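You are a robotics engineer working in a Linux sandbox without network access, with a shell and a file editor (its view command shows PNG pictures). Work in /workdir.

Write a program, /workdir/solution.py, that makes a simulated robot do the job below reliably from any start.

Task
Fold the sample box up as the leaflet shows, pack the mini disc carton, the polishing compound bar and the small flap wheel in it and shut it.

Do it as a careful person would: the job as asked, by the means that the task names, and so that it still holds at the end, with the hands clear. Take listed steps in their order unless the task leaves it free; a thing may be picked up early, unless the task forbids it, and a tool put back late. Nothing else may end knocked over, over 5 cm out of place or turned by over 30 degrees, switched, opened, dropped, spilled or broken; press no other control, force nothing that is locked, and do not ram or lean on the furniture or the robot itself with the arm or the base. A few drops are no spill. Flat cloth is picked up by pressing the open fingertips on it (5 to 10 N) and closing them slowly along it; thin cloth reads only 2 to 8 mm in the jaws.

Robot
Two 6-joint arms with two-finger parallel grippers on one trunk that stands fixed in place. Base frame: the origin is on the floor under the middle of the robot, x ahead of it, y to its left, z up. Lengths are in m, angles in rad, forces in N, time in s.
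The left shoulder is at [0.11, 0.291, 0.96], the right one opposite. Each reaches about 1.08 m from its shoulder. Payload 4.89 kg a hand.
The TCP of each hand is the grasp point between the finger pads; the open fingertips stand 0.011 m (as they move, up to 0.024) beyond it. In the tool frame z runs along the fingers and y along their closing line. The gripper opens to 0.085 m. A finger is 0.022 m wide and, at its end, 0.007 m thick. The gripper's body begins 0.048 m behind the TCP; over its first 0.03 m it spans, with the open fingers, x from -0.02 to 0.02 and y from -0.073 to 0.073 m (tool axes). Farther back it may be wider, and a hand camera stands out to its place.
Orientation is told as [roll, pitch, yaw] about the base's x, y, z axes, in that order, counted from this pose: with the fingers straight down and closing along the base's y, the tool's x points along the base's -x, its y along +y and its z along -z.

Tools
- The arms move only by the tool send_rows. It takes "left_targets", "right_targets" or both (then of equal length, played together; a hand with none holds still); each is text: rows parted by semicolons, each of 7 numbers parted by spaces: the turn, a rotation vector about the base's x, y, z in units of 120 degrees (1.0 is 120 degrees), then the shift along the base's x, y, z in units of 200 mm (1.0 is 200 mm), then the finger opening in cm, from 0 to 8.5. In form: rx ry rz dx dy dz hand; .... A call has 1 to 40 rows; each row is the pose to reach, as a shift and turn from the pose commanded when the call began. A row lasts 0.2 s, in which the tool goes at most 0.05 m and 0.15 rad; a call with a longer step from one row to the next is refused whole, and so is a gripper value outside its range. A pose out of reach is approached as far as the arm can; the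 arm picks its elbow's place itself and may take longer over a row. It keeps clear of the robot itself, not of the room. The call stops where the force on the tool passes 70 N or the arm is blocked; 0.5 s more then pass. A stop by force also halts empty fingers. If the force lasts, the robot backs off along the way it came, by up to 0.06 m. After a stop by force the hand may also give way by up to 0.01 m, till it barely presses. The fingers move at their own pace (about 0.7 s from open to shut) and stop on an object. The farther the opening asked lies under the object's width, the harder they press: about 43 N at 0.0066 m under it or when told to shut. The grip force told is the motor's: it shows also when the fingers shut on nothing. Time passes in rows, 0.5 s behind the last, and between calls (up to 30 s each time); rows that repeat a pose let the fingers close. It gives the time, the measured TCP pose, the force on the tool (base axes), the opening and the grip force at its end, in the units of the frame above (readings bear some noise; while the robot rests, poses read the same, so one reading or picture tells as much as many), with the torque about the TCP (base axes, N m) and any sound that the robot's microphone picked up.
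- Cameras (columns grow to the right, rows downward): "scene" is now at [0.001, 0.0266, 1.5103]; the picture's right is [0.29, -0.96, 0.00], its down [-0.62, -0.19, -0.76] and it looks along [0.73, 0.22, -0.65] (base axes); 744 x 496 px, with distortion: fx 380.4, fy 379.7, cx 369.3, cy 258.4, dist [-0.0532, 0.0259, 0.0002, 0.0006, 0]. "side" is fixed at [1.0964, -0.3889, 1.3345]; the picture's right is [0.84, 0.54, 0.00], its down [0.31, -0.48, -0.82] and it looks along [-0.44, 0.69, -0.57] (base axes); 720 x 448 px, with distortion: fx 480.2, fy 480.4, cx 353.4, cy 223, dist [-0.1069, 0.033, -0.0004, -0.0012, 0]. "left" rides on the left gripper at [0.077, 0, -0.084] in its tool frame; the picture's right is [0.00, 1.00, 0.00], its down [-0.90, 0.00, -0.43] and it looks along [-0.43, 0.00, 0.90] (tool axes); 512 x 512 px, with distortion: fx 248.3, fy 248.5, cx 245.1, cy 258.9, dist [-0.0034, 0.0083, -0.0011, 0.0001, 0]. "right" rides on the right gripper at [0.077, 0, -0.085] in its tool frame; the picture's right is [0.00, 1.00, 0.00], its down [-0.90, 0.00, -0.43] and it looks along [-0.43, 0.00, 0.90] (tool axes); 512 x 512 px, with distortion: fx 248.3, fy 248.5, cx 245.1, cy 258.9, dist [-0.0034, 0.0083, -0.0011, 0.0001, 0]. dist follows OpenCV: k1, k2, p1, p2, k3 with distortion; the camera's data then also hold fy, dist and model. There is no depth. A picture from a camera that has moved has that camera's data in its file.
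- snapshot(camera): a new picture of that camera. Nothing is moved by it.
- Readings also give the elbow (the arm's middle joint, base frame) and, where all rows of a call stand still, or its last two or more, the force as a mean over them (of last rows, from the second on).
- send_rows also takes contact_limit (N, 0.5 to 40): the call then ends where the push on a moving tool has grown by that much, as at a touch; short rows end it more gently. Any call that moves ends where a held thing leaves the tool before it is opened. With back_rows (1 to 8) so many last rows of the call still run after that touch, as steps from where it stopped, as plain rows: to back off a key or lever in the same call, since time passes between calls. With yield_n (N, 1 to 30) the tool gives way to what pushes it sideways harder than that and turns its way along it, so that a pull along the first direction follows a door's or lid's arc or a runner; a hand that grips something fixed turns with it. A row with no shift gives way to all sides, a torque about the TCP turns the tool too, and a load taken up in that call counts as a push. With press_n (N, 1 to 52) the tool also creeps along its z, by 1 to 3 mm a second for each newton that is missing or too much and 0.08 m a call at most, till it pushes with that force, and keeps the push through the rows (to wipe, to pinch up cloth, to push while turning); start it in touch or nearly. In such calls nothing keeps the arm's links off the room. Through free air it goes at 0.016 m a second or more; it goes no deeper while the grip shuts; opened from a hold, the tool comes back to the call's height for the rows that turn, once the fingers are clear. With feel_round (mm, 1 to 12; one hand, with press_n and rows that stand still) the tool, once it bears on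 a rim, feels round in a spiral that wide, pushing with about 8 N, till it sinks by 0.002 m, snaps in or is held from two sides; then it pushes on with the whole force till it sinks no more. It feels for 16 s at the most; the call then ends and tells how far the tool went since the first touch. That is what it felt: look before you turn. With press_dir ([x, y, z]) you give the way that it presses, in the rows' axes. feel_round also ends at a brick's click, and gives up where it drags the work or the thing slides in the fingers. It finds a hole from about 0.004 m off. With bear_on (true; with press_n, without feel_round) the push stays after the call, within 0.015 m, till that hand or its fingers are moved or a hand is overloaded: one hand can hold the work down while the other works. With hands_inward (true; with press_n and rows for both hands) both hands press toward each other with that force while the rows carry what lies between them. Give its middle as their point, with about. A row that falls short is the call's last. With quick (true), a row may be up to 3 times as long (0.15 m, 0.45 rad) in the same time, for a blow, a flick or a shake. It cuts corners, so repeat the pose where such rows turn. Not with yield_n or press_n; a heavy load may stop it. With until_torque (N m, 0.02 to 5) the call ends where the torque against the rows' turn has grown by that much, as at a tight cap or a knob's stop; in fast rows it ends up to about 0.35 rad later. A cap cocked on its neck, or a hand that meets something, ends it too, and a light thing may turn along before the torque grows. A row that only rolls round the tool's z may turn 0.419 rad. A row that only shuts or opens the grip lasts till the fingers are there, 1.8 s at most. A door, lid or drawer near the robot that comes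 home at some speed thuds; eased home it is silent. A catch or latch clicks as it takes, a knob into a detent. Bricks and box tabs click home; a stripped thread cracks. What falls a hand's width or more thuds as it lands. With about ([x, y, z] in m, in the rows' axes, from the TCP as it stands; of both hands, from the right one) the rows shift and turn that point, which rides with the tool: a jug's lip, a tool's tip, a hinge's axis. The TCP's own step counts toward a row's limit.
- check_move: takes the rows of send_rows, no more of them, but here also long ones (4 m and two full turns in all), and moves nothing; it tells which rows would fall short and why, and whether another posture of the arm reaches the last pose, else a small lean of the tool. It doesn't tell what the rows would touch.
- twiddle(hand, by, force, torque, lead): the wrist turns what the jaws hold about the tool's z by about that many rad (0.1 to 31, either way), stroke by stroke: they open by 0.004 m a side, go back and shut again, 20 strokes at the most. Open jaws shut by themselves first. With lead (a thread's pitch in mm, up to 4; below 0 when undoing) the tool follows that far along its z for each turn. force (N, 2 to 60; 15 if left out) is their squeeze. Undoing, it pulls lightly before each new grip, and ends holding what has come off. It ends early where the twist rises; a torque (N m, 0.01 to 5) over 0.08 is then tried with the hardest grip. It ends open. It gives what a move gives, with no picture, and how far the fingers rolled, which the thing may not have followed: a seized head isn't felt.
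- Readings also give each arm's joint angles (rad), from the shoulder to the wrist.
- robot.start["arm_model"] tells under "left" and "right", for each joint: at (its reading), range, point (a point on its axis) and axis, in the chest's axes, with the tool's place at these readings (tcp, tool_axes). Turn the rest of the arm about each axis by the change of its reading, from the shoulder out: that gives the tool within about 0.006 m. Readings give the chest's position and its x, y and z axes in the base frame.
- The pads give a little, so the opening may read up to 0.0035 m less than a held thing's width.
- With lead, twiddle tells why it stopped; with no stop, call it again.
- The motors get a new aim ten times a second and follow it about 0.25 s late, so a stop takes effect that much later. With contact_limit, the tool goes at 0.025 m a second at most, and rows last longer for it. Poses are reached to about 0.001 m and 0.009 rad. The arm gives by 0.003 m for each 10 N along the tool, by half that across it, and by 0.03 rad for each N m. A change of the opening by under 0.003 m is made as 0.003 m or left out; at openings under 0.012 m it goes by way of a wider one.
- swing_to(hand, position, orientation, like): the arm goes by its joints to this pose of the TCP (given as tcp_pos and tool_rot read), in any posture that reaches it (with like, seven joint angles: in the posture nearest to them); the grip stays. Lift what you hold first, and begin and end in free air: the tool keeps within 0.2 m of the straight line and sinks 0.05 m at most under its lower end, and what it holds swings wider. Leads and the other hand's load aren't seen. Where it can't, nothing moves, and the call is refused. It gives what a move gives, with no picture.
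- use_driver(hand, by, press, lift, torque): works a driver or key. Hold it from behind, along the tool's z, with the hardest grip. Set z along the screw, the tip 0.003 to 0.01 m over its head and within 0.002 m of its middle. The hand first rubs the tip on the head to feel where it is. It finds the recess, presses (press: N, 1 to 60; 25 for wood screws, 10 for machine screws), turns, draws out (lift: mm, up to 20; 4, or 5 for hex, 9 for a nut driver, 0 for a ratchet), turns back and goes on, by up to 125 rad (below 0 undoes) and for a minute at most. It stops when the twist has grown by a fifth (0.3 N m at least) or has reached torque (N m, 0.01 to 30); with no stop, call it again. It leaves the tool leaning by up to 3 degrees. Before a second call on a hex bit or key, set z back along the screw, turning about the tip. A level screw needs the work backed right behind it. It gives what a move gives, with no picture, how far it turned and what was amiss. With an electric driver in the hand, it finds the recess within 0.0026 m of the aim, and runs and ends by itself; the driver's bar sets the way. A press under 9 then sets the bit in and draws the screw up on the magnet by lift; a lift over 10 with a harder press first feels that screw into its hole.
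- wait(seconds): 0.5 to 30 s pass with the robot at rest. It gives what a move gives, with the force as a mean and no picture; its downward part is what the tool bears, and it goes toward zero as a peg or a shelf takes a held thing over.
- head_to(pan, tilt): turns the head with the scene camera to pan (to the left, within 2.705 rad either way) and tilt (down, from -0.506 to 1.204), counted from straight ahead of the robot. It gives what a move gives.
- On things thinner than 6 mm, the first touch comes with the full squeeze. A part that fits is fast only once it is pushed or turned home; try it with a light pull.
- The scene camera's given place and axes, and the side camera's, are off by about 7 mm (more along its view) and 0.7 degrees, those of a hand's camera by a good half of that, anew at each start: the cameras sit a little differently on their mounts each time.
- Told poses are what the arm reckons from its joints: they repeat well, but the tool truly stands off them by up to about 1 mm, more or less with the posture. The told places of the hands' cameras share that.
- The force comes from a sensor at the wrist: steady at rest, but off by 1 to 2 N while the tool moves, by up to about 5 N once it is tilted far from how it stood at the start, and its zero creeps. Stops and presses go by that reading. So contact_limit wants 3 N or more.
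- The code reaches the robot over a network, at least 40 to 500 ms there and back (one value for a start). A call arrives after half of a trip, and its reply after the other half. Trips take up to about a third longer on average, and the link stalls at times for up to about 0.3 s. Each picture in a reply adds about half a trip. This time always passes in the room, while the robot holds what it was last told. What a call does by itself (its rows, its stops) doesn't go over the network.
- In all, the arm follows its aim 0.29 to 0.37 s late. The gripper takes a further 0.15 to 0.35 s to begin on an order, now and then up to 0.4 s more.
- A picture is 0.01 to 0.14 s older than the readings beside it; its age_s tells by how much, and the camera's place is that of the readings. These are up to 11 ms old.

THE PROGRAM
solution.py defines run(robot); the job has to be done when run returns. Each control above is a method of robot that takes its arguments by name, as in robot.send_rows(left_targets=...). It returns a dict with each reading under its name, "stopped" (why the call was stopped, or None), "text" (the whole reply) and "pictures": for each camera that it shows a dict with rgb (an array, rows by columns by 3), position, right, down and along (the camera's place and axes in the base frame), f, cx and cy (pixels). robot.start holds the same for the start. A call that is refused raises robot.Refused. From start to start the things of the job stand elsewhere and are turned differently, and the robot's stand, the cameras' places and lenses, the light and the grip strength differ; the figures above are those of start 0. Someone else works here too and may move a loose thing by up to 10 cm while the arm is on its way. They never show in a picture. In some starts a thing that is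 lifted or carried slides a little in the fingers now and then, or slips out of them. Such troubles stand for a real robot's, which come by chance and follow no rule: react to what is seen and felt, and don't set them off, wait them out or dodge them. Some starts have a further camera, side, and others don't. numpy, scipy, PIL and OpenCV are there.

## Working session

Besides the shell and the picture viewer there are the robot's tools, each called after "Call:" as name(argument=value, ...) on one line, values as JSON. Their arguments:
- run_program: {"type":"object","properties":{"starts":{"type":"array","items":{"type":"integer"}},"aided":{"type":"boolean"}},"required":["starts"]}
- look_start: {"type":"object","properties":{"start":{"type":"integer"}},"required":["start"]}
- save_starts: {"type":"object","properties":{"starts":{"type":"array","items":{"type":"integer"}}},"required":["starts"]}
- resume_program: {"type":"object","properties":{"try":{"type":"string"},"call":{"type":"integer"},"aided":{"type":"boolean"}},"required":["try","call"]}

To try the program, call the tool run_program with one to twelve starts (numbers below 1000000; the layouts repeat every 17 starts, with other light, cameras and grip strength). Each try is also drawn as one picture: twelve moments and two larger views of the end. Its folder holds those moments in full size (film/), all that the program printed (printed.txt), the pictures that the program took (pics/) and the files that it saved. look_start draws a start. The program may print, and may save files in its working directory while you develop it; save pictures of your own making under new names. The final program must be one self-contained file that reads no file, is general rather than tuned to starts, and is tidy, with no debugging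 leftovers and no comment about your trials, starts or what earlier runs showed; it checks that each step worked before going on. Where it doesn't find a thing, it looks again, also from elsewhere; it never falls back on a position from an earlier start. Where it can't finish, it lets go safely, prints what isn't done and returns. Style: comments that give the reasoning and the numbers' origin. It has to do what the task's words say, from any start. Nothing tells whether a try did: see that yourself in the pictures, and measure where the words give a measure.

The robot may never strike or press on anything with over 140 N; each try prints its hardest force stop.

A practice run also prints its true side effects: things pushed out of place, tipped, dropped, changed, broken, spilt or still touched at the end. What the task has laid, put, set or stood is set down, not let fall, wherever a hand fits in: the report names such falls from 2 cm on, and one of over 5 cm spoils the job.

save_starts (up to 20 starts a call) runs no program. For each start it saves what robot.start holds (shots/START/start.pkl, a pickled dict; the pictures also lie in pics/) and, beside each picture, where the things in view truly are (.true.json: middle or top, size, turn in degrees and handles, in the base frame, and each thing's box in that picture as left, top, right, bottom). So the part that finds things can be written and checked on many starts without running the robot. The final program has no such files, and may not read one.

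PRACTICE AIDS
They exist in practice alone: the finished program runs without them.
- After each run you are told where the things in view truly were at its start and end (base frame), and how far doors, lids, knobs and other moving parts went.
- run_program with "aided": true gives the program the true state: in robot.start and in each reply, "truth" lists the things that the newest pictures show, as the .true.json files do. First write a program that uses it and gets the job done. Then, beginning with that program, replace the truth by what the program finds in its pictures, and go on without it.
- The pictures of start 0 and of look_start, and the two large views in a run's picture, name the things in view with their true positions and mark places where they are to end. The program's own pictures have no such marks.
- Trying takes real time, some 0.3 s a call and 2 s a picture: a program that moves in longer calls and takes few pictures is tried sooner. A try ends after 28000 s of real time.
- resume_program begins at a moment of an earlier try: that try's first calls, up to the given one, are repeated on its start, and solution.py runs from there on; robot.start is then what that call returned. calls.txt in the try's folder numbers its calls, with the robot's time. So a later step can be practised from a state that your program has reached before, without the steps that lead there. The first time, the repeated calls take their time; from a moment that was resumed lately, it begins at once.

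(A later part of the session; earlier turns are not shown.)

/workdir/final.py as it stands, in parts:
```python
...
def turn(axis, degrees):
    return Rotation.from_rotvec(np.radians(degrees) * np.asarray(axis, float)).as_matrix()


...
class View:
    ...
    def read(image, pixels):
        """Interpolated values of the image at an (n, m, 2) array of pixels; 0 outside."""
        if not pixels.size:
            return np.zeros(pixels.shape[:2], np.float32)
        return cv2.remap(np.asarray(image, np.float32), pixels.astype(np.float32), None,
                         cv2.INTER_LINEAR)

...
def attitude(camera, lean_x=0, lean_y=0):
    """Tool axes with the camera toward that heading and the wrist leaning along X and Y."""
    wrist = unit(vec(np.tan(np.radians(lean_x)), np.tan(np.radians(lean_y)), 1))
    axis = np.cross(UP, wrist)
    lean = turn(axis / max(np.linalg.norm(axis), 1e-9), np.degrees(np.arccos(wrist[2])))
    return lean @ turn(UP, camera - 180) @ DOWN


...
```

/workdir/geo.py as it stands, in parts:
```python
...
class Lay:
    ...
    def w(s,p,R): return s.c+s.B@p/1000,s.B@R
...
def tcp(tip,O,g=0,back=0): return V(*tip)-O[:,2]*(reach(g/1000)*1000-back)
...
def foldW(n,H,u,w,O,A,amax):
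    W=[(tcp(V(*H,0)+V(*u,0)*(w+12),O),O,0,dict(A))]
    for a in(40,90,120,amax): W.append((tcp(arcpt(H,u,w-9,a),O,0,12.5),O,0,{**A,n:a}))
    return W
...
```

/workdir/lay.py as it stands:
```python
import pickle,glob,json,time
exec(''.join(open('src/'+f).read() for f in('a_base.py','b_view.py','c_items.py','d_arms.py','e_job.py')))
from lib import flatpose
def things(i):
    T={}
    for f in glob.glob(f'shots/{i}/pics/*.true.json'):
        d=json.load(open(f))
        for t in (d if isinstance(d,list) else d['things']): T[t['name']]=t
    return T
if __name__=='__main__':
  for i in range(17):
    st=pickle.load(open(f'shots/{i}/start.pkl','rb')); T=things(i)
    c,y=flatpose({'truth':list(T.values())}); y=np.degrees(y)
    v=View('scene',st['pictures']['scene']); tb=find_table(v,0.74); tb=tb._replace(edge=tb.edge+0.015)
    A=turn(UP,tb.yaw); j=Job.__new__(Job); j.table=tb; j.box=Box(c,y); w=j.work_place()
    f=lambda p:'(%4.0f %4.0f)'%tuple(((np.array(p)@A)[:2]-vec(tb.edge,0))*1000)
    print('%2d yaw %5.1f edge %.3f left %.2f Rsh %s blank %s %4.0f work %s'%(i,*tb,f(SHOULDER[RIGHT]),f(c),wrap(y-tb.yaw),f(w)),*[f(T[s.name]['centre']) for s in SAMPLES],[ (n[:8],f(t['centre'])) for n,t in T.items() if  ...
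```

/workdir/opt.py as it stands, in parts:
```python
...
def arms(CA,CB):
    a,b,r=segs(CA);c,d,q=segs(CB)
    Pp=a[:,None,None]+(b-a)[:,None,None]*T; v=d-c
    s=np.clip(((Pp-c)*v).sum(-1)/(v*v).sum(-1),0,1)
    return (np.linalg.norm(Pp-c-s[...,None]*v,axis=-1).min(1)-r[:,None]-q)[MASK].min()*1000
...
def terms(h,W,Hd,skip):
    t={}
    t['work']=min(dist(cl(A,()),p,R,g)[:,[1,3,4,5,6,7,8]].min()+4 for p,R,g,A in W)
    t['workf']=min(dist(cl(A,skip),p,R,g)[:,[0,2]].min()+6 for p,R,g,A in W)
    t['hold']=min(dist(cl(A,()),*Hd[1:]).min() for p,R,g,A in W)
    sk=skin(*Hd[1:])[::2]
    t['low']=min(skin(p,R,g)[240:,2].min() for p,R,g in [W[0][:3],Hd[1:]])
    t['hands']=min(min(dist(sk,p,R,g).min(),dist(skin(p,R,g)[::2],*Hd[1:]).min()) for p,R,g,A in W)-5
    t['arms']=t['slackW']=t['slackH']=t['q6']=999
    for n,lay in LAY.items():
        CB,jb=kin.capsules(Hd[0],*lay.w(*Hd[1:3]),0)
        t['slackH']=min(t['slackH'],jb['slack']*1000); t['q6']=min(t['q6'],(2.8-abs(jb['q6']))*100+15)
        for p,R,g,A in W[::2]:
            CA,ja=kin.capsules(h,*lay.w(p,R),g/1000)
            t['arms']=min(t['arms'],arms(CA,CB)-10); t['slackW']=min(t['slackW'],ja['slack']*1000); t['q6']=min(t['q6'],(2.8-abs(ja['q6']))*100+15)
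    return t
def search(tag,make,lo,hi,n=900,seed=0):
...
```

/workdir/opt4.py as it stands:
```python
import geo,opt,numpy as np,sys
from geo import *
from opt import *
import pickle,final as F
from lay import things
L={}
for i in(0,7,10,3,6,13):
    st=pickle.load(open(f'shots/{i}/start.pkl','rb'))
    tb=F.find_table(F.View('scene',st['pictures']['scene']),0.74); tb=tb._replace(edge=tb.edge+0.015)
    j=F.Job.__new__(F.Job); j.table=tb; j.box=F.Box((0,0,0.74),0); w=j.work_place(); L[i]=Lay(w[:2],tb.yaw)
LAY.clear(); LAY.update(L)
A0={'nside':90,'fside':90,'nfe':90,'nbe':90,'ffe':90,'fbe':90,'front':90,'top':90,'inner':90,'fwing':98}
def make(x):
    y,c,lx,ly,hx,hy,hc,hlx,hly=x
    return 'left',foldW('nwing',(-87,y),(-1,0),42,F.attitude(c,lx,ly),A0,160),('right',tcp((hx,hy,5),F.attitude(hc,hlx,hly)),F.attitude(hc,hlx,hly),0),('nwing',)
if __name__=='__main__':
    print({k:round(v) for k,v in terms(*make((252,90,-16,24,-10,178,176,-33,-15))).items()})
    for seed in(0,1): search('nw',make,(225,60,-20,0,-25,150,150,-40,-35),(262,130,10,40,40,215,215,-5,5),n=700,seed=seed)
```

```bash
cd /workdir; python3 - <<'E'
s=open('/workdir/opt.py').read()
s=s.replace("t['arms']=t['slackW']","t['cramp']=t['arms']=t['slackW']")
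s=s.replace("t['arms']=min(t['arms'],arms(CA,CB)-10);","t['cramp']=min(t['cramp'],(0.8172-max(ja['slack'],jb['slack'])-0.2)*1000); t['arms']=min(t['arms'],arms(CA,CB)-10);")
open('/workdir/opt.py','w').write(s)
s=open('/workdir/opt4.py').read()
s=s[:s.index("if __name__")].replace("for i in(0,7,10,3,6,13)","for i in(0,7,10,13)").replace("L[i]=Lay(w[:2],tb.yaw)","L[i]=Lay((w+F.turn(F.UP,tb.yaw)@V(0,-float(sys.argv[2])/1000*(tb.yaw>20),0))[:2],tb.yaw)")+'''
def make2(x):
    y,c,lx,ly,hx,hy,hc,hlx,hly=x
    return 'right',foldW('nwing',(-87,y),(-1,0),42,F.attitude(c,lx,ly),A0,160),('left',tcp((hx,hy,5),F.attitude(hc,hlx,hly)),F.attitude(hc,hlx,hly),0),('nwing',)
if __name__=='__main__':
  if sys.argv[1]=='L': search('L'+sys.argv[2],make,(200,60,-10,-25,-25,100,140,-45,-40),(265,130,20,30,60,280,260,20,10),n=1200,seed=1)
  else: search('R'+sys.argv[2],make2,(200,160,-35,-40,-25,150,0,-5,-10),(265,290,0,10,60,290,180,35,40),n=1200,seed=1)
'''
open('/workdir/opt4.py','w').write(s)
E
(python3 opt4.py L 0; python3 opt4.py L 60) 2>/dev/null & (python3 opt4.py R 0; python3 opt4.py R 60) 2>/dev/null; wait
```

```text
R0 [200, 214, -27, -20, 3, 290, 136, 19, 18] 19 work 19 workf 99 hold 39 low 33 hands 81 cramp 100 arms 37 slackW 80 slackH 210 q6 184
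L0 [251, 101, 12, -17, 15, 100, 151, -21, -29] 9 work 14 workf 129 hold 12 low 26 hands 38 cramp 25 arms 80 slackW 308 slackH 22 q6 156
L60 [265, 60, 20, 3, 3, 127, 260, -20, -4] 15 work 19 workf 123 hold 24 low 36 hands 25 cramp 25 arms 37 slackW 275 slackH 27 q6 64
R60 [200, 189, -32, -6, 16, 282, 160, 9, 23] 21 work 22 workf 107 hold 46 low 33 hands 68 cramp 69 arms 38 slackW 76 slackH 244 q6 222
```

```bash
cd /workdir && python3 - <<'E'
s=open('/workdir/opt4.py').read()
s=s[:s.index("if __name__")]+'''
def make3(x):
    y,lx,ly,hx,hy,hc,hlx,hly=x
    return make2((y,270,lx,ly,hx,hy,hc,hlx,hly))
if __name__=='__main__':
  if sys.argv[1]=='a': search('a',make3,(205,-30,-20,-25,150,0,-5,-10),(250,-5,0,60,290,180,35,40),n=1000,seed=1)
  if sys.argv[1]=='b': search('b',make3,(205,-22,-5,-25,150,0,-5,-10),(250,-5,0,60,290,180,35,40),n=1000,seed=1)
  if sys.argv[1]=='c':
    for x in eval(sys.argv[3]): print(x,{k:round(v) for k,v in terms(*make2(x)).items()})
'''
open('/workdir/opt4.py','w').write(s)
E
python3 opt4.py a 0 2>/dev/null & python3 opt4.py b 0 2>/dev/null; wait
```

```text
a [205, -19, -17, 17, 285, 157, 12, 25] 16 work 17 workf 109 hold 44 low 32 hands 65 cramp 74 arms 30 slackW 54 slackH 228 q6 160
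b [205, -13, -5, 2, 290, 108, 2, 40] 1 work 19 workf 115 hold 40 low 18 hands 63 cramp 14 arms 2 slackW 18 slackH 272 q6 102
```

```bash
cd /workdir; ls; wc -l src/*.py; cat src/a_base.py
```

```text
__pycache__
build.py
cam.py
crop.py
dbg.py
dev.py
dry.py
exp.py
final.py
fold.py
geo.py
kin.py
lay.py
lib.py
montage.py
opt.py
opt2.py
opt3.py
opt4.py
pics
runs
shots
solution.py
src
stages.py
start0
sub.py
t1.py
t2.py
t3.py
t4.py
tm.py
ts.py
tv.py
tview.py
v
  171 src/a_base.py
  256 src/b_view.py
   81 src/c_items.py
  145 src/d_arms.py
  481 src/e_job.py
  291 src/f_pack.py
 1425 total
"""Fold the sample box, pack the three samples and shut the lid.

Shut fingertips fold the card while the other hand pins it to the table.  A model of
the blank is fitted to the hand cameras' pictures before every fold (where is the box?)
and after it (did the panel stay up?).

Box frame, in mm: origin on the table under the middle of the base, X away from the
table's near edge, Y toward the lid, Z up.  Panel angles are in degrees, 0 being flat.
"""
import itertools
from collections import namedtuple

import cv2
import numpy as np
from scipy.spatial.transform import Rotation

LEFT, RIGHT = 'left', 'right'
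OTHER = {LEFT: RIGHT, RIGHT: LEFT}
UP = np.array([0.0, 0.0, 1.0])


class GiveUp(Exception):
    """A step could not be done, even on repeating it."""


def vec(*values):
    return np.array(values, float)


def unit(v):
    return v / np.linalg.norm(v, axis=-1, keepdims=True)


def sin(degrees):
    return np.sin(np.radians(degrees))


def cos(degrees):
    return np.cos(np.radians(degrees))


def turn(axis, degrees):
    return Rotation.from_rotvec(np.radians(degrees) * np.asarray(axis, float)).as_matrix()


def heading(v):
    return np.degrees(np.arctan2(v[1], v[0]))


def wrap(degrees, period=360):
    return (degrees + period / 2) % period - period / 2


# ---------------------------------------------------------------- the blank

CARD = 2.7        # thickness; the hinges lie in the middle of the card
WALL = 51.2       # back hinge to lid hinge
LID = 162.8       # lid hinge to flap hinge
BACK_Y = 86.5     # the back hinge; the front hinge lies opposite

Panel = namedtuple('Panel', 'parent hinge outward outline')


def make_panels():
    """The cutting pattern as measured on the flat blank; parents come first."""
    def panel(parent, hinge, outward, outline):
        corners = np.array(outline, float)
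        if cv2.contourArea(corners.astype(np.float32), True) < 0:
            corners = corners[::-1]
        return Panel(parent, vec(*hinge, CARD / 2), vec(*outward, 0), corners)

    def strip(half0, y0, half1, y1):
        return [(-half0, y0), (half0, y0), (half1, y1), (-half1, y1)]

    panels = {
        'base': panel(None, (0, 0), (0, 0), strip(91.5, -86.5, 91.5, 86.5)),
        'front wall': panel('base', (0, -86.5), (0, -1), strip(92.5, -86.5, 92.5, -137.7)),
        'wall top': panel('front wall', (0, -137.7), (0, -1), strip(89, -137.7, 89, -144.3)),
        'inner wall': panel('wall top', (0, -144.3), (0, -1), strip(88.5, -144.3, 85, -194.5)),
        'back wall': panel('base', (0, 86.5), (0, 1), strip(92, 86.5, 92, 137.7)),
        'lid': panel('back wall', (0, 137.7), (0, 1), strip(88, 137.7, 88, 300.5)),
        'flap': panel('lid', (0, 300.5), (0, 1), strip(82, 300.5, 70, 343)),
    }
    wing = [(87, 143), (97, 146), (107, 154), (116, 165), (123, 177), (129, 191),
            (129, 277), (87, 293)]
    for s, name in ((-1, 'near'), (1, 'far')):
        panels[name + ' side'] = panel(
            'base', (s * 91.5, 0), (s, 0),
            [(s * 91.5, -83), (s * 143, -83), (s * 143, 83), (s * 91.5, 83)])
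        for t, end, tip in ((-1, 'front', 143), (1, 'back', 141)):
            ear = [(94.5, 83), (141, 83), (141, tip - 20), (131, tip), (94.5, tip)]
            panels['%s %s ear' % (name, end)] = panel(
                name + ' side', (0, t * 83), (0, t), [(s * x, t * y) for x, y in ear])
        panels[name + ' wing'] = panel('lid', (s * 87, 0), (s, 0), [(s * x, y) for x, y in wing])
    return panels


PANELS = make_panels()
HINGES = [name for name in PANELS if name != 'base']


def lineage(name):
    """The panel and all panels between it and the base."""
    return [] if name == 'base' else [name] + lineage(PANELS[name].parent)


def rim_points(corners, spacing=4.0):
    """Points along a counterclockwise outline, off its corners, and their outward normals."""
    points, normals = [], []
    for a, b in zip(corners, np.roll(corners, -1, 0)):
        count = max(1, int(np.linalg.norm(b - a) / spacing) - 1)
        along = unit(b - a)
        points += [a + (b - a) * (k + 1) / (count + 1) for k in range(count)]
        normals += [(along[1], -along[0], 0)] * count
    return np.c_[points, np.full(len(points), CARD / 2)], np.array(normals)


RIMS = {name: rim_points(panel.outline) for name, panel in PANELS.items()}


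class Box:
    """What is known of the box: its place and every hinge's angle, each with a spread."""

    def __init__(self, centre, yaw):
        self.centre, self.yaw = vec(*centre), yaw
        self.angle = dict.fromkeys(HINGES, 0.0)
        self.spread = dict.fromkeys(HINGES, 0.1)
        self.level_spread = 0.006    # of the table's height (m), until a finger has felt it

    def copy(self):
        other = Box(self.centre, self.yaw)
        other.angle, other.spread = dict(self.angle), dict(self.spread)
        other.level_spread = self.level_spread
        return other

    def expect(self, name, angle, spread):
        self.angle[name], self.spread[name] = float(angle), spread

    @property
    def axes(self):
        return turn(UP, self.yaw)

    def world(self, points):
        return self.centre + np.asarray(points, float) @ self.axes.T / 1000

    def local(self, points):
        return (np.asarray(points, float) - self.centre) @ self.axes * 1000

    def frames(self):
        """For each panel the turn and shift that take the flat pattern to the box frame."""
        frames = {'base': (np.eye(3), np.zeros(3))}
        for name in HINGES:
            panel = PANELS[name]
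            rot, shift = frames[panel.parent]
            fold = turn(np.cross(panel.outward, UP), self.angle[name])
            frames[name] = rot @ fold, rot @ (panel.hinge - fold @ panel.hinge) + shift
        return frames

    def first_hit(self, eye, targets):
        """Share of the way from eye to each target at which card is met (inf: never)."""
        nearest = np.full(len(targets), np.inf)
        for name, (rot, shift) in self.frames().items():
            start, way = (eye - shift) @ rot, (targets - eye) @ rot
            share = (CARD / 2 - start[2]) / np.where(abs(way[:, 2]) < 1e-6, 1e-6, way[:, 2])
            spot = start[:2] + way[:, :2] * share[:, None]
            corners = PANELS[name].outline
            sides = unit(np.roll(corners, -1, 0) - corners)
            inward = np.c_[-sides[:, 1], sides[:, 0]]
            inside = (spot @ inward.T - (corners * inward).sum(1)).min(1) > 0
            nearest = np.where(inside & (share > 0), np.minimum(nearest, share), nearest)
        return nearest
```

```bash
cd /workdir; cat src/d_arms.py
```

```text
# ---------------------------------------------------------------- the arms

Pose = namedtuple('Pose', 'place axes grip')    # TCP (m), tool axes as columns, opening (m)
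DOWN = np.diag([-1.0, 1.0, -1.0])               # the tool's axes at zero roll, pitch and yaw
SHOULDER = {LEFT: vec(0.06, 0.42, 0.96), RIGHT: vec(0.06, -0.42, 0.96)}   # from the arm model
TIP_CORNERS = vec(*((x, y, 0) for x in (-11, 11) for y in (-6.5, 6.5)))   # shut fingers, mm
BULGE = 12.5      # half the thickness of the shut fingers just above their tips, mm


def attitude(camera, lean_x=0, lean_y=0):
    """Tool axes with the camera toward that heading and the wrist leaning along X and Y."""
    wrist = unit(vec(np.tan(np.radians(lean_x)), np.tan(np.radians(lean_y)), 1))
    axis = np.cross(UP, wrist)
    lean = turn(axis / max(np.linalg.norm(axis), 1e-9), np.degrees(np.arccos(wrist[2])))
    return lean @ turn(UP, camera - 180) @ DOWN


def finger_length(grip):
    """How far the tips stand beyond the TCP: the fingers swing on links of 57.5 mm."""
    return np.sqrt(0.0575 ** 2 - (grip / 2 - 0.0055) ** 2) - 0.033


def spare_reach(hand, pose):
    """How much farther (m) the arm could stretch at this pose, and its last joint's angle.

    The link lengths are those of the arm model: upper arm and forearm together 0.8172,
    the wrist 0.1333 to the side and 0.0997 down, and 0.242 from there to the TCP.
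    """
    along = pose.axes[:, 2]
    wrist = pose.place - 0.242 * along - SHOULDER[hand]
    aside = np.arcsin(min(1.0, 0.1333 / np.hypot(wrist[0], wrist[1])))
    swing = heading(wrist) + np.degrees(aside) * (1 if hand == LEFT else -1)
    link = unit(np.cross(along, vec(-sin(swing), cos(swing), 0)))
    forearm_end = wrist - 0.0997 * link
    stretch = np.hypot(forearm_end @ vec(cos(swing), sin(swing), 0), forearm_end[2])
    roll = np.arctan2(-pose.axes[:, 0] @ np.cross(along, link), -pose.axes[:, 0] @ link)
    return 0.8172 - stretch, roll


def reachable(hand, *poses):
    """With 12 mm of stretch and some of the last joint's 3.05 rad to spare."""
    return all(spare > 0.012 and abs(roll) < 2.75
               for spare, roll in (spare_reach(hand, pose) for pose in poses))


def shifted(pose, by):
    return pose._replace(place=pose.place + by)


def drawn_in(hand, pose):
    """For poses that need not be exact: moved toward the shoulder until they are in reach."""
    while spare_reach(hand, pose)[0] < 0.015:
        pose = shifted(pose, 0.01 * unit(SHOULDER[hand] - pose.place))
    return pose


class Arms:
    """Absolute poses on top of send_rows, whose rows count from the last commanded pose."""

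    def __init__(self, robot):
        self.robot, self.state, self.heard = robot, robot.start, ''
        self.aim = {hand: Pose(None, None, min(0.085, self.opening(hand))) for hand in (LEFT, RIGHT)}
        self.settle(LEFT, RIGHT)

    def settle(self, *hands):
        """Count on from the measured pose.  Done under load, this keeps the load."""
        for hand in hands:
            axes = Rotation.from_euler('xyz', self.state[hand + '_tool_rot']).as_matrix() @ DOWN
            self.aim[hand] = Pose(vec(*self.state[hand + '_tcp_pos']), axes, self.aim[hand].grip)

    def opening(self, hand):
        return self.state[hand + '_grip_width']

    def force(self, hand):
        return vec(*self.state[hand + '_contact_force'])

    def tip(self, hand):
        pose = self.aim[hand]
        return pose.place + pose.axes[:, 2] * finger_length(pose.grip)

    def take(self, reply):
        self.state = reply
        self.heard += ''.join(line for line in reply['text'].split('\n') if line.startswith('heard'))

    def wait(self, seconds):
        self.take(self.robot.wait(seconds=seconds))

    def between(self, start, poses, step):
        """Rows through the poses, at most step (m) and 0.13 rad apart."""
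        rows = []
        for end in poses:
            way = end.place - start.place
            swing = Rotation.from_matrix(end.axes @ start.axes.T).as_rotvec()
            count = int(max(np.linalg.norm(way) / step, np.linalg.norm(swing) / 0.13)) + 1
            rows += [Pose(start.place + way * k / count,
                          Rotation.from_rotvec(swing * k / count).as_matrix() @ start.axes, end.grip)
                     for k in range(1, count + 1)]
            start = end
        return rows

    def row_text(self, hand, pose):
        start = self.aim[hand]
        swing = Rotation.from_matrix(pose.axes @ start.axes.T).as_rotvec() / np.radians(120)
        return ' '.join('%.5f' % v for v in (*swing, *(pose.place - start.place) / 0.2, pose.grip * 100))

    def move(self, paths, step=0.04, **options):
        """Take each hand through its poses; False if the move was stopped or fell short."""
        rows = {hand: self.between(self.aim[hand], poses, step) for hand, poses in paths.items()}
        count = max(len(own) for own in rows.values())
        rows = {hand: own + own[-1:] * (count - len(own)) for hand, own in rows.items()}
        for first in range(0, count, 40):
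            self.take(self.robot.send_rows(
                **{hand + '_targets': '; '.join(self.row_text(hand, pose) for pose in own[first:first + 40])
                   for hand, own in rows.items()}, **options))
            for hand, own in rows.items():
                self.aim[hand] = own[first:first + 40][-1]
            if self.state['stopped'] or any('out of reach' in key for key in self.state):
                self.settle(LEFT, RIGHT)
                return False
        return True

    def go(self, hand, *poses, step=0.04, **options):
        return self.move({hand: poses}, step, **options)

    def press(self, hands, force, direction, **options):
        """Creep along direction for two seconds until the hands push with that force."""
        self.move({hand: [self.aim[hand]] * 10 for hand in hands}, press_n=force,
                  press_dir=[float(v) for v in direction], **options)
        self.settle(*hands)

    def feel(self, hand, pose, expected, force=5):
        """Go down to pose until something bears the tool; False if nothing does.

        The force reading is noisy in motion, so a stop above the expected TCP height
        counts only if the force is still there at rest.
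        """
        for _ in range(4):
            before = self.force(hand)[2]
            if self.go(hand, pose, step=0.002, contact_limit=force):
                return False
            if self.aim[hand].place[2] < expected or self.force(hand)[2] - before > force / 2:
                break
        return True
```

```bash
cd /workdir; cat src/e_job.py
```

```text
# ---------------------------------------------------------------- the job

BENCH = 0.74      # a usual bench height; only the first guess, until pictures and touch tell
CLEAR = 140       # fingertips travel this high (mm), above every standing wall
INSET = 0.088     # the base's middle this far from the table's edge lets the near panels overhang

# A flat panel's fold: who does it, where along the hinge (lift, then overfold), with what
# attitudes, and how far.  A crease springs back to 0.6 of the angle it was held at, so
# a panel that is to stand at 90 degrees has to be held at 150; the angles asked are a
# little larger because the arm gives.  least is the angle that the next steps need.
Fold = namedtuple('Fold', 'name hand width spots attitudes push over aim least')
NEAR_SIDE = Fold('near side', RIGHT, 51.5, (10, 10), ((270, -15, 0), (270, -15, 0)), 12, 167, 93, 86)
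FAR_SIDE = Fold('far side', LEFT, 51.5, (5, 25), ((90, 0, 0), (90, 5, 12)), 16, 162, 92, 86)
FAR_WING = Fold('far wing', LEFT, 42, (235, 235), ((90, 0, 0), (90, 5, 12)), 16, 167, 98, 91)
NEAR_WING = Fold('near wing', LEFT, 42, (258, 258), ((90, -10, 0), (95, -5, 26)), 12, 167, 97, 91)
# The flap is left leaning out, so that it will press on the inner wall and hold the lid.
FLAP = Fold('flap', LEFT, 42.5, (0, 0), ((180, 0, 0), (180, 0, 10)), 16, 122, 69, 58)

# Where the other hand pins the card: it leans away from the fold and from the working hand.
Hold = namedtuple('Hold', 'hand point attitude force')
BEHIND_FRONT = Hold(LEFT, (0, 68, CARD), (180, 0, 35), 50)
ON_WALL_TOP = Hold(RIGHT, (0, -91, 45), (270, -15, -32), 25)

Grasp = namedtuple('Grasp', 'hand pose lean')


class Job:
    def __init__(self, robot):
        self.robot, self.arms = robot, Arms(robot)
        self.mounts = {LEFT: np.zeros(6), RIGHT: np.zeros(6)}
        self.tints, self.seen = {}, {}
        self.box = self.table = self.held = None

    # ---- poses in the box frame

    def tip(self, point, axes, grip=0.0):
        """The pose that puts the middle of the fingertips at this point."""
        axes = self.box.axes @ axes
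        return Pose(self.box.world(point) - axes[:, 2] * finger_length(grip), axes, grip)

    def corner(self, point, axes, side=0):
        """The shut tip's lowest corner at the point's height, its end toward side * Y at its Y."""
        corners = TIP_CORNERS @ axes.T
        return self.tip(vec(*point) - vec(0, side * (side * corners[:, 1]).max(), corners[:, 2].min()), axes)

    def ball(self, point, axes):
        """The shut tip taken as a ball, for pushes whose direction keeps changing."""
        return self.tip(point + axes[:, 2] * BULGE, axes)

    def where(self, hand):
        return self.box.local(self.arms.tip(hand))

    # ---- moves

    def rise(self, hand, height=CLEAR):
        """Go straight up.  In free air the measured pose is again the commanded one."""
        if self.held and self.held.hand == hand:
            self.held = None
        gap = height - self.where(hand)[2]
        if gap > 20:
            self.arms.go(hand, shifted(self.arms.aim[hand], UP * gap / 1000))
            self.arms.settle(hand)

    def route(self, hand, pose):
        """Over the top to the pose, ending at rest so that a picture can follow."""
        self.rise(hand)
        low = CLEAR - self.box.local(pose.place + pose.axes[:, 2] * finger_length(pose.grip))[2]
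        return [shifted(pose, UP * max(low, 0) / 1000), pose, pose]

    def travel(self, hand, pose):
        return self.arms.go(hand, *self.route(hand, pose))

    def stand_by(self, *hands):
        spots = {LEFT: self.tip((-20, 270, 200), attitude(135, 0, 10)),
                 RIGHT: self.tip((-110, -250, 200), attitude(210, -15, -10))}
        self.arms.move({hand: self.route(hand, drawn_in(hand, spots[hand])) for hand in hands})

    def park(self, *hands):
        """Out of the other arm's way, in front of the hand's own shoulder."""
        square = turn(UP, self.table.yaw)
        spots = {hand: Pose(SHOULDER[hand] + square @ vec(0.42, 0.04 if hand == LEFT else 0, 0.03),
                            square @ DOWN, 0.0) for hand in hands}
        self.arms.move({hand: self.route(hand, spots[hand]) for hand in hands})

    def touch(self, hand, pose, doubt=0.004):
        """Set the tip down where pose has it touch; returns how much higher (m) it stopped."""
        self.travel(hand, shifted(pose, UP * (doubt + 0.006)))
        self.arms.feel(hand, shifted(pose, -UP * (doubt + 0.003)), pose.place[2] - doubt + 0.0055)
        return self.arms.aim[hand].place[2] - pose.place[2]

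    def sight(self, hand, point, axes):
        """Hover over a point of the box and look, for the box may have been moved meanwhile."""
        self.travel(hand, self.corner((point[0], point[1], CLEAR), axes))
        return self.look(hand)

    def hold(self, hold):
        if self.held is hold:
            return
        axes = attitude(*hold.attitude)
        self.sight(hold.hand, hold.point, axes)
        # Once packing has begun, the box need no longer lie at the edge.
        if not self.seen and not self.lies_well(2.5):
            self.bring_to_edge()
        self.touch(hold.hand, self.corner(hold.point, axes))
        self.arms.press([hold.hand], hold.force, -UP, bear_on=True)
        self.held = hold

    # ---- looking

    def picture(self, camera):
        picture = self.robot.snapshot(camera=camera)['pictures'][camera]
        view = View(camera, picture, *self.tints.get(camera, ()))
        self.tints[camera] = (view.tint,)
        view.remount(self.mounts.get(camera, np.zeros(6)))
        return view

    def look(self, hand):
        """Bring the box's place up to date from this hand's camera."""
        view = self.picture(hand)
        box, agree = fit_box([view], self.box)
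        if agree < 0.7 and not self.held:
            moved = search_box(view, self.box, 0.13, self.box.yaw + np.arange(-32, 33, 4))[0]
            box, agree = max((box, agree), fit_box([view], moved), key=lambda fit: fit[1])
        if agree > 0.6:
            self.box = box
        return view

    def measure(self, hand, name, lowest=0):
        """The panel's angle as this hand's camera sees it; lowest if it is not made out."""
        angle, score = read_angle(self.look(hand), self.box, name, np.arange(lowest, 120, 1.5))
        self.box.expect(name, *((angle, 2) if score > 0.15 else (lowest, 10)))
        return self.box.angle[name]

    def find_blank(self):
        """Find the table and the blank with the head, turning it if they are not in view."""
        pan, tilt = self.robot.start['head pan, tilt']
        for look_aside in (0, 0, -0.5, 0.5):
            view = self.picture('scene')
            table = find_table(view, BENCH)
            if table:
                guess = Box(turn(UP, table.yaw) @ vec(table.edge + 0.25, 0, BENCH), 0)
                box, score = search_box(view, guess, 0.7, np.arange(0, 360, 6))
                if score > 0.65:
                    self.box, self.table = fit_box([view], box)[0], table
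                    return
            self.arms.move({hand: [Pose(SHOULDER[hand] * vec(1, 1.4, 1) + vec(0.4, 0, 0.1), DOWN, 0.0)]
                            for hand in (LEFT, RIGHT)})
            self.robot.head_to(pan=pan + look_aside, tilt=tilt)
        raise GiveUp('the flat box was not found')

    def overview(self):
        """Look at the whole box with the left hand's camera, wherever it has got to."""
        for height in (200, 300):
            square = turn(UP, self.table.yaw - self.box.yaw)
            above = self.tip(vec(0, 75, height) + square @ vec(30, 0, 0), square @ attitude(180))
            self.travel(LEFT, drawn_in(LEFT, above))
            view = self.picture(LEFT)
            box, score = search_box(view, self.box, 0.15, self.box.yaw + np.arange(-40, 41, 4))
            box, agree = fit_box([view], box, {LEFT: self.mounts[LEFT]})
            if agree > 0.7:
                self.box = box
                return view
        raise GiveUp('the box was lost from view')

    def refine_table(self, view):
        """From above, the table's dark front face no longer blurs where its top ends."""
        axes = turn(UP, self.table.yaw)
        along = (self.box.centre @ axes)[1] + np.arange(-0.3, 0.4, 0.01)
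        depth = self.table.edge + np.arange(-0.04, 0.07, 0.001)
        grid = np.stack([*np.meshgrid(depth, along), np.full((len(along), len(depth)), self.box.centre[2])], -1)
        pixels = view.project(grid @ axes.T)
        green = view.read(view.table, pixels) > 0.5
        first = green.argmax(1)
        outside = np.arange(len(depth)) < first[:, None] - 3
        good = ((first > 8) & (green.sum(1) > 10) & view.shows(pixels).all(1)
                & ((view.read(view.card, pixels) * outside).sum(1) < 2))
        if good.sum() > 12:
            points = np.c_[depth[first[good]], along[good]].astype(np.float32)
            dx, dy, x, y = cv2.fitLine(points, cv2.DIST_WELSCH, 0.003, 1e-4, 1e-4).ravel()
            skew = float(np.degrees(np.arctan(-dx / dy)))
            if abs(skew) < 4:
                self.table = Table(self.table.yaw + skew, x * cos(skew) + y * sin(skew), self.table.left_end)

    def calibrate(self):
        """Fit the hand cameras' mounts on the flat blank.

        A mount's error turns with the hand while the blank stays, so views from three
        headings of each hand tell the two apart.
        """
        views = []
        for hand, spots in (
                (LEFT, (((30, 75, 200), (180, 0, 0)), ((0, 20, 220), (90, 0, 15)),
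                        ((-20, 110, 220), (260, -10, 0)))),
                (RIGHT, (((-70, 20, 200), (180, -20, 0)), ((-60, 40, 200), (270, -20, -15)),
                         ((-60, -20, 200), (110, -22, 0))))):
            for point, angles in spots:
                self.travel(hand, drawn_in(hand, self.tip(point, attitude(*angles))))
                views.append(self.picture(hand))
            self.stand_by(hand)
        mounts = dict(self.mounts)
        box, agree = fit_box(views, self.box, mounts, (14, 14, 10, 7, 4, 3, 3))
        if agree > 0.75:
            self.box, self.mounts = box, mounts
        return agree > 0.75

    # ---- bringing the blank to the table's edge

    def work_place(self):
        """The spot along the edge that suits both arms, with the flap still on the table."""
        axes = turn(UP, self.table.yaw)
        depth = self.table.edge + INSET

        def beside(hand, distance):
            shoulder = SHOULDER[hand] @ axes
            aside = np.sqrt(max(distance ** 2 - (depth - shoulder[0]) ** 2, 0.15 ** 2))
            return shoulder[1] + (aside if hand == RIGHT else -aside)

        # The right arm reaches across the box up to 0.97 m; the left one is cramped within 0.53 m.
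        along = min(beside(RIGHT, 0.97), beside(LEFT, 0.53), 0.13, self.table.left_end - 0.385)
        return axes @ vec(depth, along, self.box.centre[2])

    def lies_well(self, slack=1):
        miss = (self.work_place() - self.box.centre) @ turn(UP, self.table.yaw) / slack
        return (abs(miss[0]) < 0.008 and -0.01 < miss[1] < 0.03
                and abs(wrap(self.table.yaw - self.box.yaw)) < 2.5 * slack)

    def drag(self):
        """Slide the blank with a fingertip on each end; with one, if the right cannot reach."""
        square = turn(UP, self.table.yaw - self.box.yaw)
        grips = {LEFT: ((0, 230, CARD), square @ attitude(150, 0, 10))}
        on_base = (-40, -60, CARD) if self.box.angle['near side'] < 30 else (-10, -20, CARD)
        for lean in range(-15, -36, -5):
            pose = self.corner(on_base, square @ attitude(190, lean, -10))
            if reachable(RIGHT, pose, shifted(pose, UP * CLEAR / 1000)):
                grips[RIGHT] = on_base, square @ attitude(190, lean, -10)
                break
        else:
            grips = {LEFT: ((0, 40, CARD), grips[LEFT][1])}
        self.sight(LEFT, *grips[LEFT])
        for hand, grip in grips.items():
            higher = self.touch(hand, self.corner(*grip), 3 * self.box.level_spread + 0.003)
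            if self.box.level_spread > 0.001:
                self.box.centre[2] += higher
                self.box.level_spread = 0.0003
        # The card lags the fingers by a tenth or more; the edge is approached warily.
        start, axes = self.box, turn(UP, self.table.yaw)
        miss = (self.work_place() - start.centre) @ axes
        way = axes @ (miss + np.clip(miss * 0.12, -0.012, 0.02))
        swing = wrap(self.table.yaw - start.yaw) * 1.12 * (RIGHT in grips)
        # The fingertips grip the card better than the table does, so it follows them.
        self.arms.press(list(grips), 15, -UP)
        spots = {hand: self.where(hand) for hand in grips}
        count = int(max(np.linalg.norm(way) / 0.012, abs(swing) / 1.7)) + 1
        paths, self.box = {hand: [] for hand in grips}, start.copy()
        for k in range(1, count + 1):
            self.box.centre, self.box.yaw = start.centre + way * k / count, start.yaw + swing * k / count
            for hand in grips:
                paths[hand].append(shifted(self.arms.aim[hand], self.box.world(spots[hand]) - self.arms.tip(hand)))
        self.arms.move(paths, press_n=15, press_dir=[0, 0, -1])
        self.arms.settle(*grips)
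        self.stand_by(*grips)

    def bring_to_edge(self):
        self.stand_by(RIGHT)
        for _ in range(7):
            self.refine_table(self.overview())
            if self.lies_well() and self.box.level_spread < 0.001:
                return self.stand_by(LEFT)
            self.drag()
        raise GiveUp('the box could not be laid along the table\'s edge')

    def place_blank(self):
        for _ in range(2):
            self.bring_to_edge()
            if self.calibrate():
                return
        raise GiveUp('the blank does not match its cutting pattern')

    # ---- sides, wings and flap

    def fold_axes(self, fold, phase):
        """The point on the hinge at which the finger works, the way out, and the attitude."""
        panel = PANELS[fold.name]
        along = vec(abs(panel.outward[1]), abs(panel.outward[0]), 0)
        return panel.hinge + along * fold.spots[phase], panel.outward, attitude(*fold.attitudes[phase])

    def lift_edge(self, hand, hinge, outward, width, axes, push, depth=2):
        """Push on a flat panel's edge and carry it up by friction, to 50 degrees.

        The tip stands on the table or, where the panel overhangs it, that much deeper.
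        """
        def at(r, z):
            return self.tip(vec(hinge[0], hinge[1], z) + outward * (r + 6.5), axes)

        self.arms.go(hand, at(width + 6, 12))
        self.arms.feel(hand, at(width + 6, -depth), self.corner((0, 0, 0), axes).place[2] + 0.0012, force=4)
        low = self.where(hand)[2]
        self.arms.press([hand], push, -self.box.axes @ outward)
        edge = (self.where(hand) - hinge) @ outward - 6.5
        # The arc shrinks a little so that the push lasts; done quickly, the edge does not creep.
        self.arms.go(hand, *(at(edge - width + (width - a / 25) * cos(a), low + (width - 3 - a / 25) * sin(a))
                             for a in range(10, 51, 10)))
        top = width * sin(50) + 2
        self.arms.go(hand, at(width * cos(50) + 14, top), at(width + 12, top), step=0.025)
        self.arms.settle(hand)

    def overfold(self, hand, hinge, outward, width, axes, start, end):
        """Push a raised panel over to the angle end, and hold it there while the crease sets."""
        def at(radius, a):
            point = (hinge + (outward * cos(a) + UP * sin(a)) * radius
                     + (outward * sin(a) - UP * cos(a)) * (BULGE + 1.9))
            point[2] = max(point[2], BULGE + 2 + 11 * abs(axes[2, 0]))
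            return self.ball(point, axes)

        radius = width - 9
        self.arms.go(hand, at(width + 13, start))
        if self.arms.go(hand, *(at(radius, a) for a in [*np.arange(start + 15, end, 8), end]), step=0.012):
            self.arms.wait(8)
            self.arms.go(hand, *(at(radius, a) for a in np.arange(end, 0.5 * end - 5, -10)), step=0.015)
        self.rise(hand)

    def fold_up(self, fold, hold):
        hand, name, over = fold.hand, fold.name, fold.over
        hinge, outward, axes = self.fold_axes(fold, 0)
        for _ in range(4):
            self.hold(hold)
            self.travel(hand, self.tip(hinge + outward * (fold.width + 12) + UP * 130, axes))
            self.look(hand)
            if self.box.angle[name] < 30:
                self.lift_edge(hand, hinge, outward, fold.width, axes, fold.push, 5 if fold is NEAR_SIDE else 2)
            else:
                self.arms.go(hand, self.tip(hinge + outward * (fold.width + 12) + UP * 40, axes))
            self.overfold(hand, *self.fold_axes(fold, 1)[:2], fold.width, self.fold_axes(fold, 1)[2], 15, over)
            self.travel(hand, self.tip(hinge + outward * (fold.width - 10) + UP * 130, axes))
            self.box.expect(name, fold.aim, 4)
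            # Folded over, a side lays its ears on the blank and bends them outward.
            for ear in (other for other in HINGES if PANELS[other].parent == name):
                self.box.expect(ear, -35, 6)
            angle = self.measure(hand, name)
            if angle >= fold.least:
                return
            if angle > 45:
                over = min(over + (fold.aim - angle) / 0.6, 174)
        raise GiveUp('the %s does not stand up' % name)

    def fold_sides(self):
        self.fold_up(NEAR_SIDE, Hold(LEFT, (52, 0, CARD), (70, 20, 22), 35))
        self.stand_by(RIGHT)
        self.stand_by(LEFT)
        self.fold_up(FAR_SIDE, Hold(RIGHT, (-26, -5, CARD), (183, -24, -12), 35))
        self.stand_by(LEFT)

    # ---- ears

    def fold_ear(self, name, hand, angles, hold):
        side, end = PANELS[PANELS[name].parent], PANELS[name]
        hinge, outward, inward = side.hinge + end.hinge * vec(0, 1, 0), end.outward, -side.outward
        axes, over = attitude(*angles), 150

        def at(a, gap=BULGE + 1.9, height=35):
            return self.ball(hinge + (outward * cos(a) + inward * sin(a)) * 42
                             + (outward * sin(a) - inward * cos(a)) * gap + UP * height, axes)

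        for _ in range(4):
            self.hold(hold)
            self.travel(hand, at(-35, 22, 140))
            self.look(hand)
            self.arms.go(hand, at(-35, 22))
            if self.arms.go(hand, *(at(a) for a in [*range(-30, over, 10), over]), step=0.012):
                self.arms.wait(8)
                self.arms.go(hand, *(at(a) for a in range(over, 65, -10)), step=0.015)
            self.travel(hand, at(60, height=140))
            self.box.expect(name, 88, 4)
            angle = self.measure(hand, name, -45)
            if angle >= 80:
                return
            if angle > 45:
                over = int(min(over + (88 - angle) / 0.6, 162))
        raise GiveUp('the %s does not stay folded in' % name)

    def fold_ears(self):
        middle = Hold(RIGHT, (-24, -5, CARD), (180, -30, -3), 25)
        self.fold_ear('far back ear', LEFT, (150, 0, 10), middle)
        self.fold_ear('far front ear', LEFT, (75, 2, 3), middle)
        self.stand_by(LEFT)
        self.fold_ear('near back ear', LEFT, (180, 0, 10), Hold(RIGHT, (-10, -55, CARD), (165, -18, -25), 25))
        self.stand_by(LEFT, RIGHT)
        self.fold_ear('near front ear', RIGHT, (185, -12, -12), Hold(LEFT, (0, 32, CARD), (180, 0, 26), 35))

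    # ---- front wall and inner wall

    def slide(self, hand, poses, step, limit=40):
        """Go through the poses a few at a time, and stop where the card jams."""
        for first in range(0, len(poses), 2):
            if not self.arms.go(hand, *poses[first:first + 2], step=step):
                return False
            if np.linalg.norm(self.arms.force(hand)) > limit:
                return False
        return True

    def raise_front(self):
        """Stand the front wall up and crease the wall's top over the ears."""
        axes = attitude(180, -18, 0)

        def at(y, z):
            return self.corner((0, y, z), axes, 1)

        self.travel(RIGHT, at(-200, 130))
        self.look(RIGHT)
        if self.box.angle['front wall'] < 20:
            # The outermost hinge is the softest, so the first lift turns about that one.
            self.lift_edge(RIGHT, vec(0, -141, 0), vec(0, -1, 0), 53, axes, 14)
        self.arms.go(RIGHT, at(-208, 40), at(-208, 1.5), at(-192, 1.5), step=0.015)
        self.arms.go(RIGHT, *(at(-BACK_Y - 103 * cos(a), 103 * sin(a) - 11)
                              for a in (8, 14, 20, 26, 32, 40, 48, 56, 64, 72, 80)), step=0.015)
        # Pushing down close to the hinge folds the top without driving the ears in.
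        path = ((-88, 88), (-78, 79), (-72, 73), (-67, 68), (-64, 62), (-62, 56), (-61, 50),
                (-60, 44), (-58, 38))
        if self.slide(RIGHT, [at(y, z) for y, z in path], 0.004):
            self.arms.wait(6)
        self.arms.go(RIGHT, at(-58, 60), at(-62, 80), at(-90, 105), at(-130, 125), step=0.015)
        self.arms.settle(RIGHT)
        self.expect_front(52, 58, 16, spread=8)

    def tuck_front(self, extra):
        """Roll the inner wall down and push it, low down, until its tabs drop into their slots.

        The tabs scrape over the floor, which takes some 20 N.  The wall is home at
        Y = -81; the path goes on from there by what the arm and the box give.
        """
        axes = attitude(270, -18, 6)

        def at(y, z):
            return self.corner((0, y, z), axes, -1)

        self.travel(RIGHT, at(-150, 130))
        self.look(RIGHT)
        self.arms.go(RIGHT, at(-140, 100), at(-125, 85), step=0.02)
        path = ((-110, 72), (-95, 63), (-82, 57), (-70, 48), (-60, 37), (-54, 27), (-54, 17), (-58, 9),
                (-63, 5), (-68, 5), (-73, 6), (-78, 7), (-83, 8), (-88, 9), (-92, 9.5), (-96 - extra, 10))
        self.slide(RIGHT, [at(y, z) for y, z in path], 0.004)
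        self.arms.go(RIGHT, at(-60, 14), at(-50, 80), step=0.01)
        self.arms.settle(RIGHT)
        self.travel(RIGHT, at(-50, CLEAR))
        self.expect_front(90, 85, 95, spread=2)

    def expect_front(self, *angles, spread):
        for name, angle in zip(('front wall', 'wall top', 'inner wall'), angles):
            self.box.expect(name, angle, spread)

    def fold_front(self):
        self.hold(BEHIND_FRONT)
        for attempt in range(4):
            if attempt % 2 == 0:
                self.raise_front()
                if self.measure(RIGHT, 'front wall') < 25:
                    self.expect_front(0, 0, 5, spread=8)
                    self.raise_front()
            self.tuck_front(2 * attempt)
            # Unless the tabs hold it, the wall springs back to about 50 degrees.
            if self.measure(RIGHT, 'front wall') > 78:
                break
            self.expect_front(50, 60, 45, spread=8)
        else:
            raise GiveUp('the front wall does not lock')
        # A push on the wall's top seats the tabs fully.
        self.touch(RIGHT, self.corner((0, -83, 54), attitude(270, -15, 0)), 0.006)
        self.arms.press([RIGHT], 25, -UP)
        for name in (name for name in HINGES if 'back wall' not in lineage(name)):
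            self.box.expect(name, 90, 1)
        self.stand_by(RIGHT, LEFT)

    def fold_wings(self):
        self.fold_up(FAR_WING, Hold(RIGHT, (-12, 205, CARD), (180, -33, -18), 30))
        self.stand_by(LEFT)
        hold = Hold(RIGHT, (-6, 186, CARD), (174, -29, -18), 35)
        self.fold_up(NEAR_WING, hold)
        self.fold_up(FLAP, hold)
        self.stand_by(LEFT, RIGHT)
```

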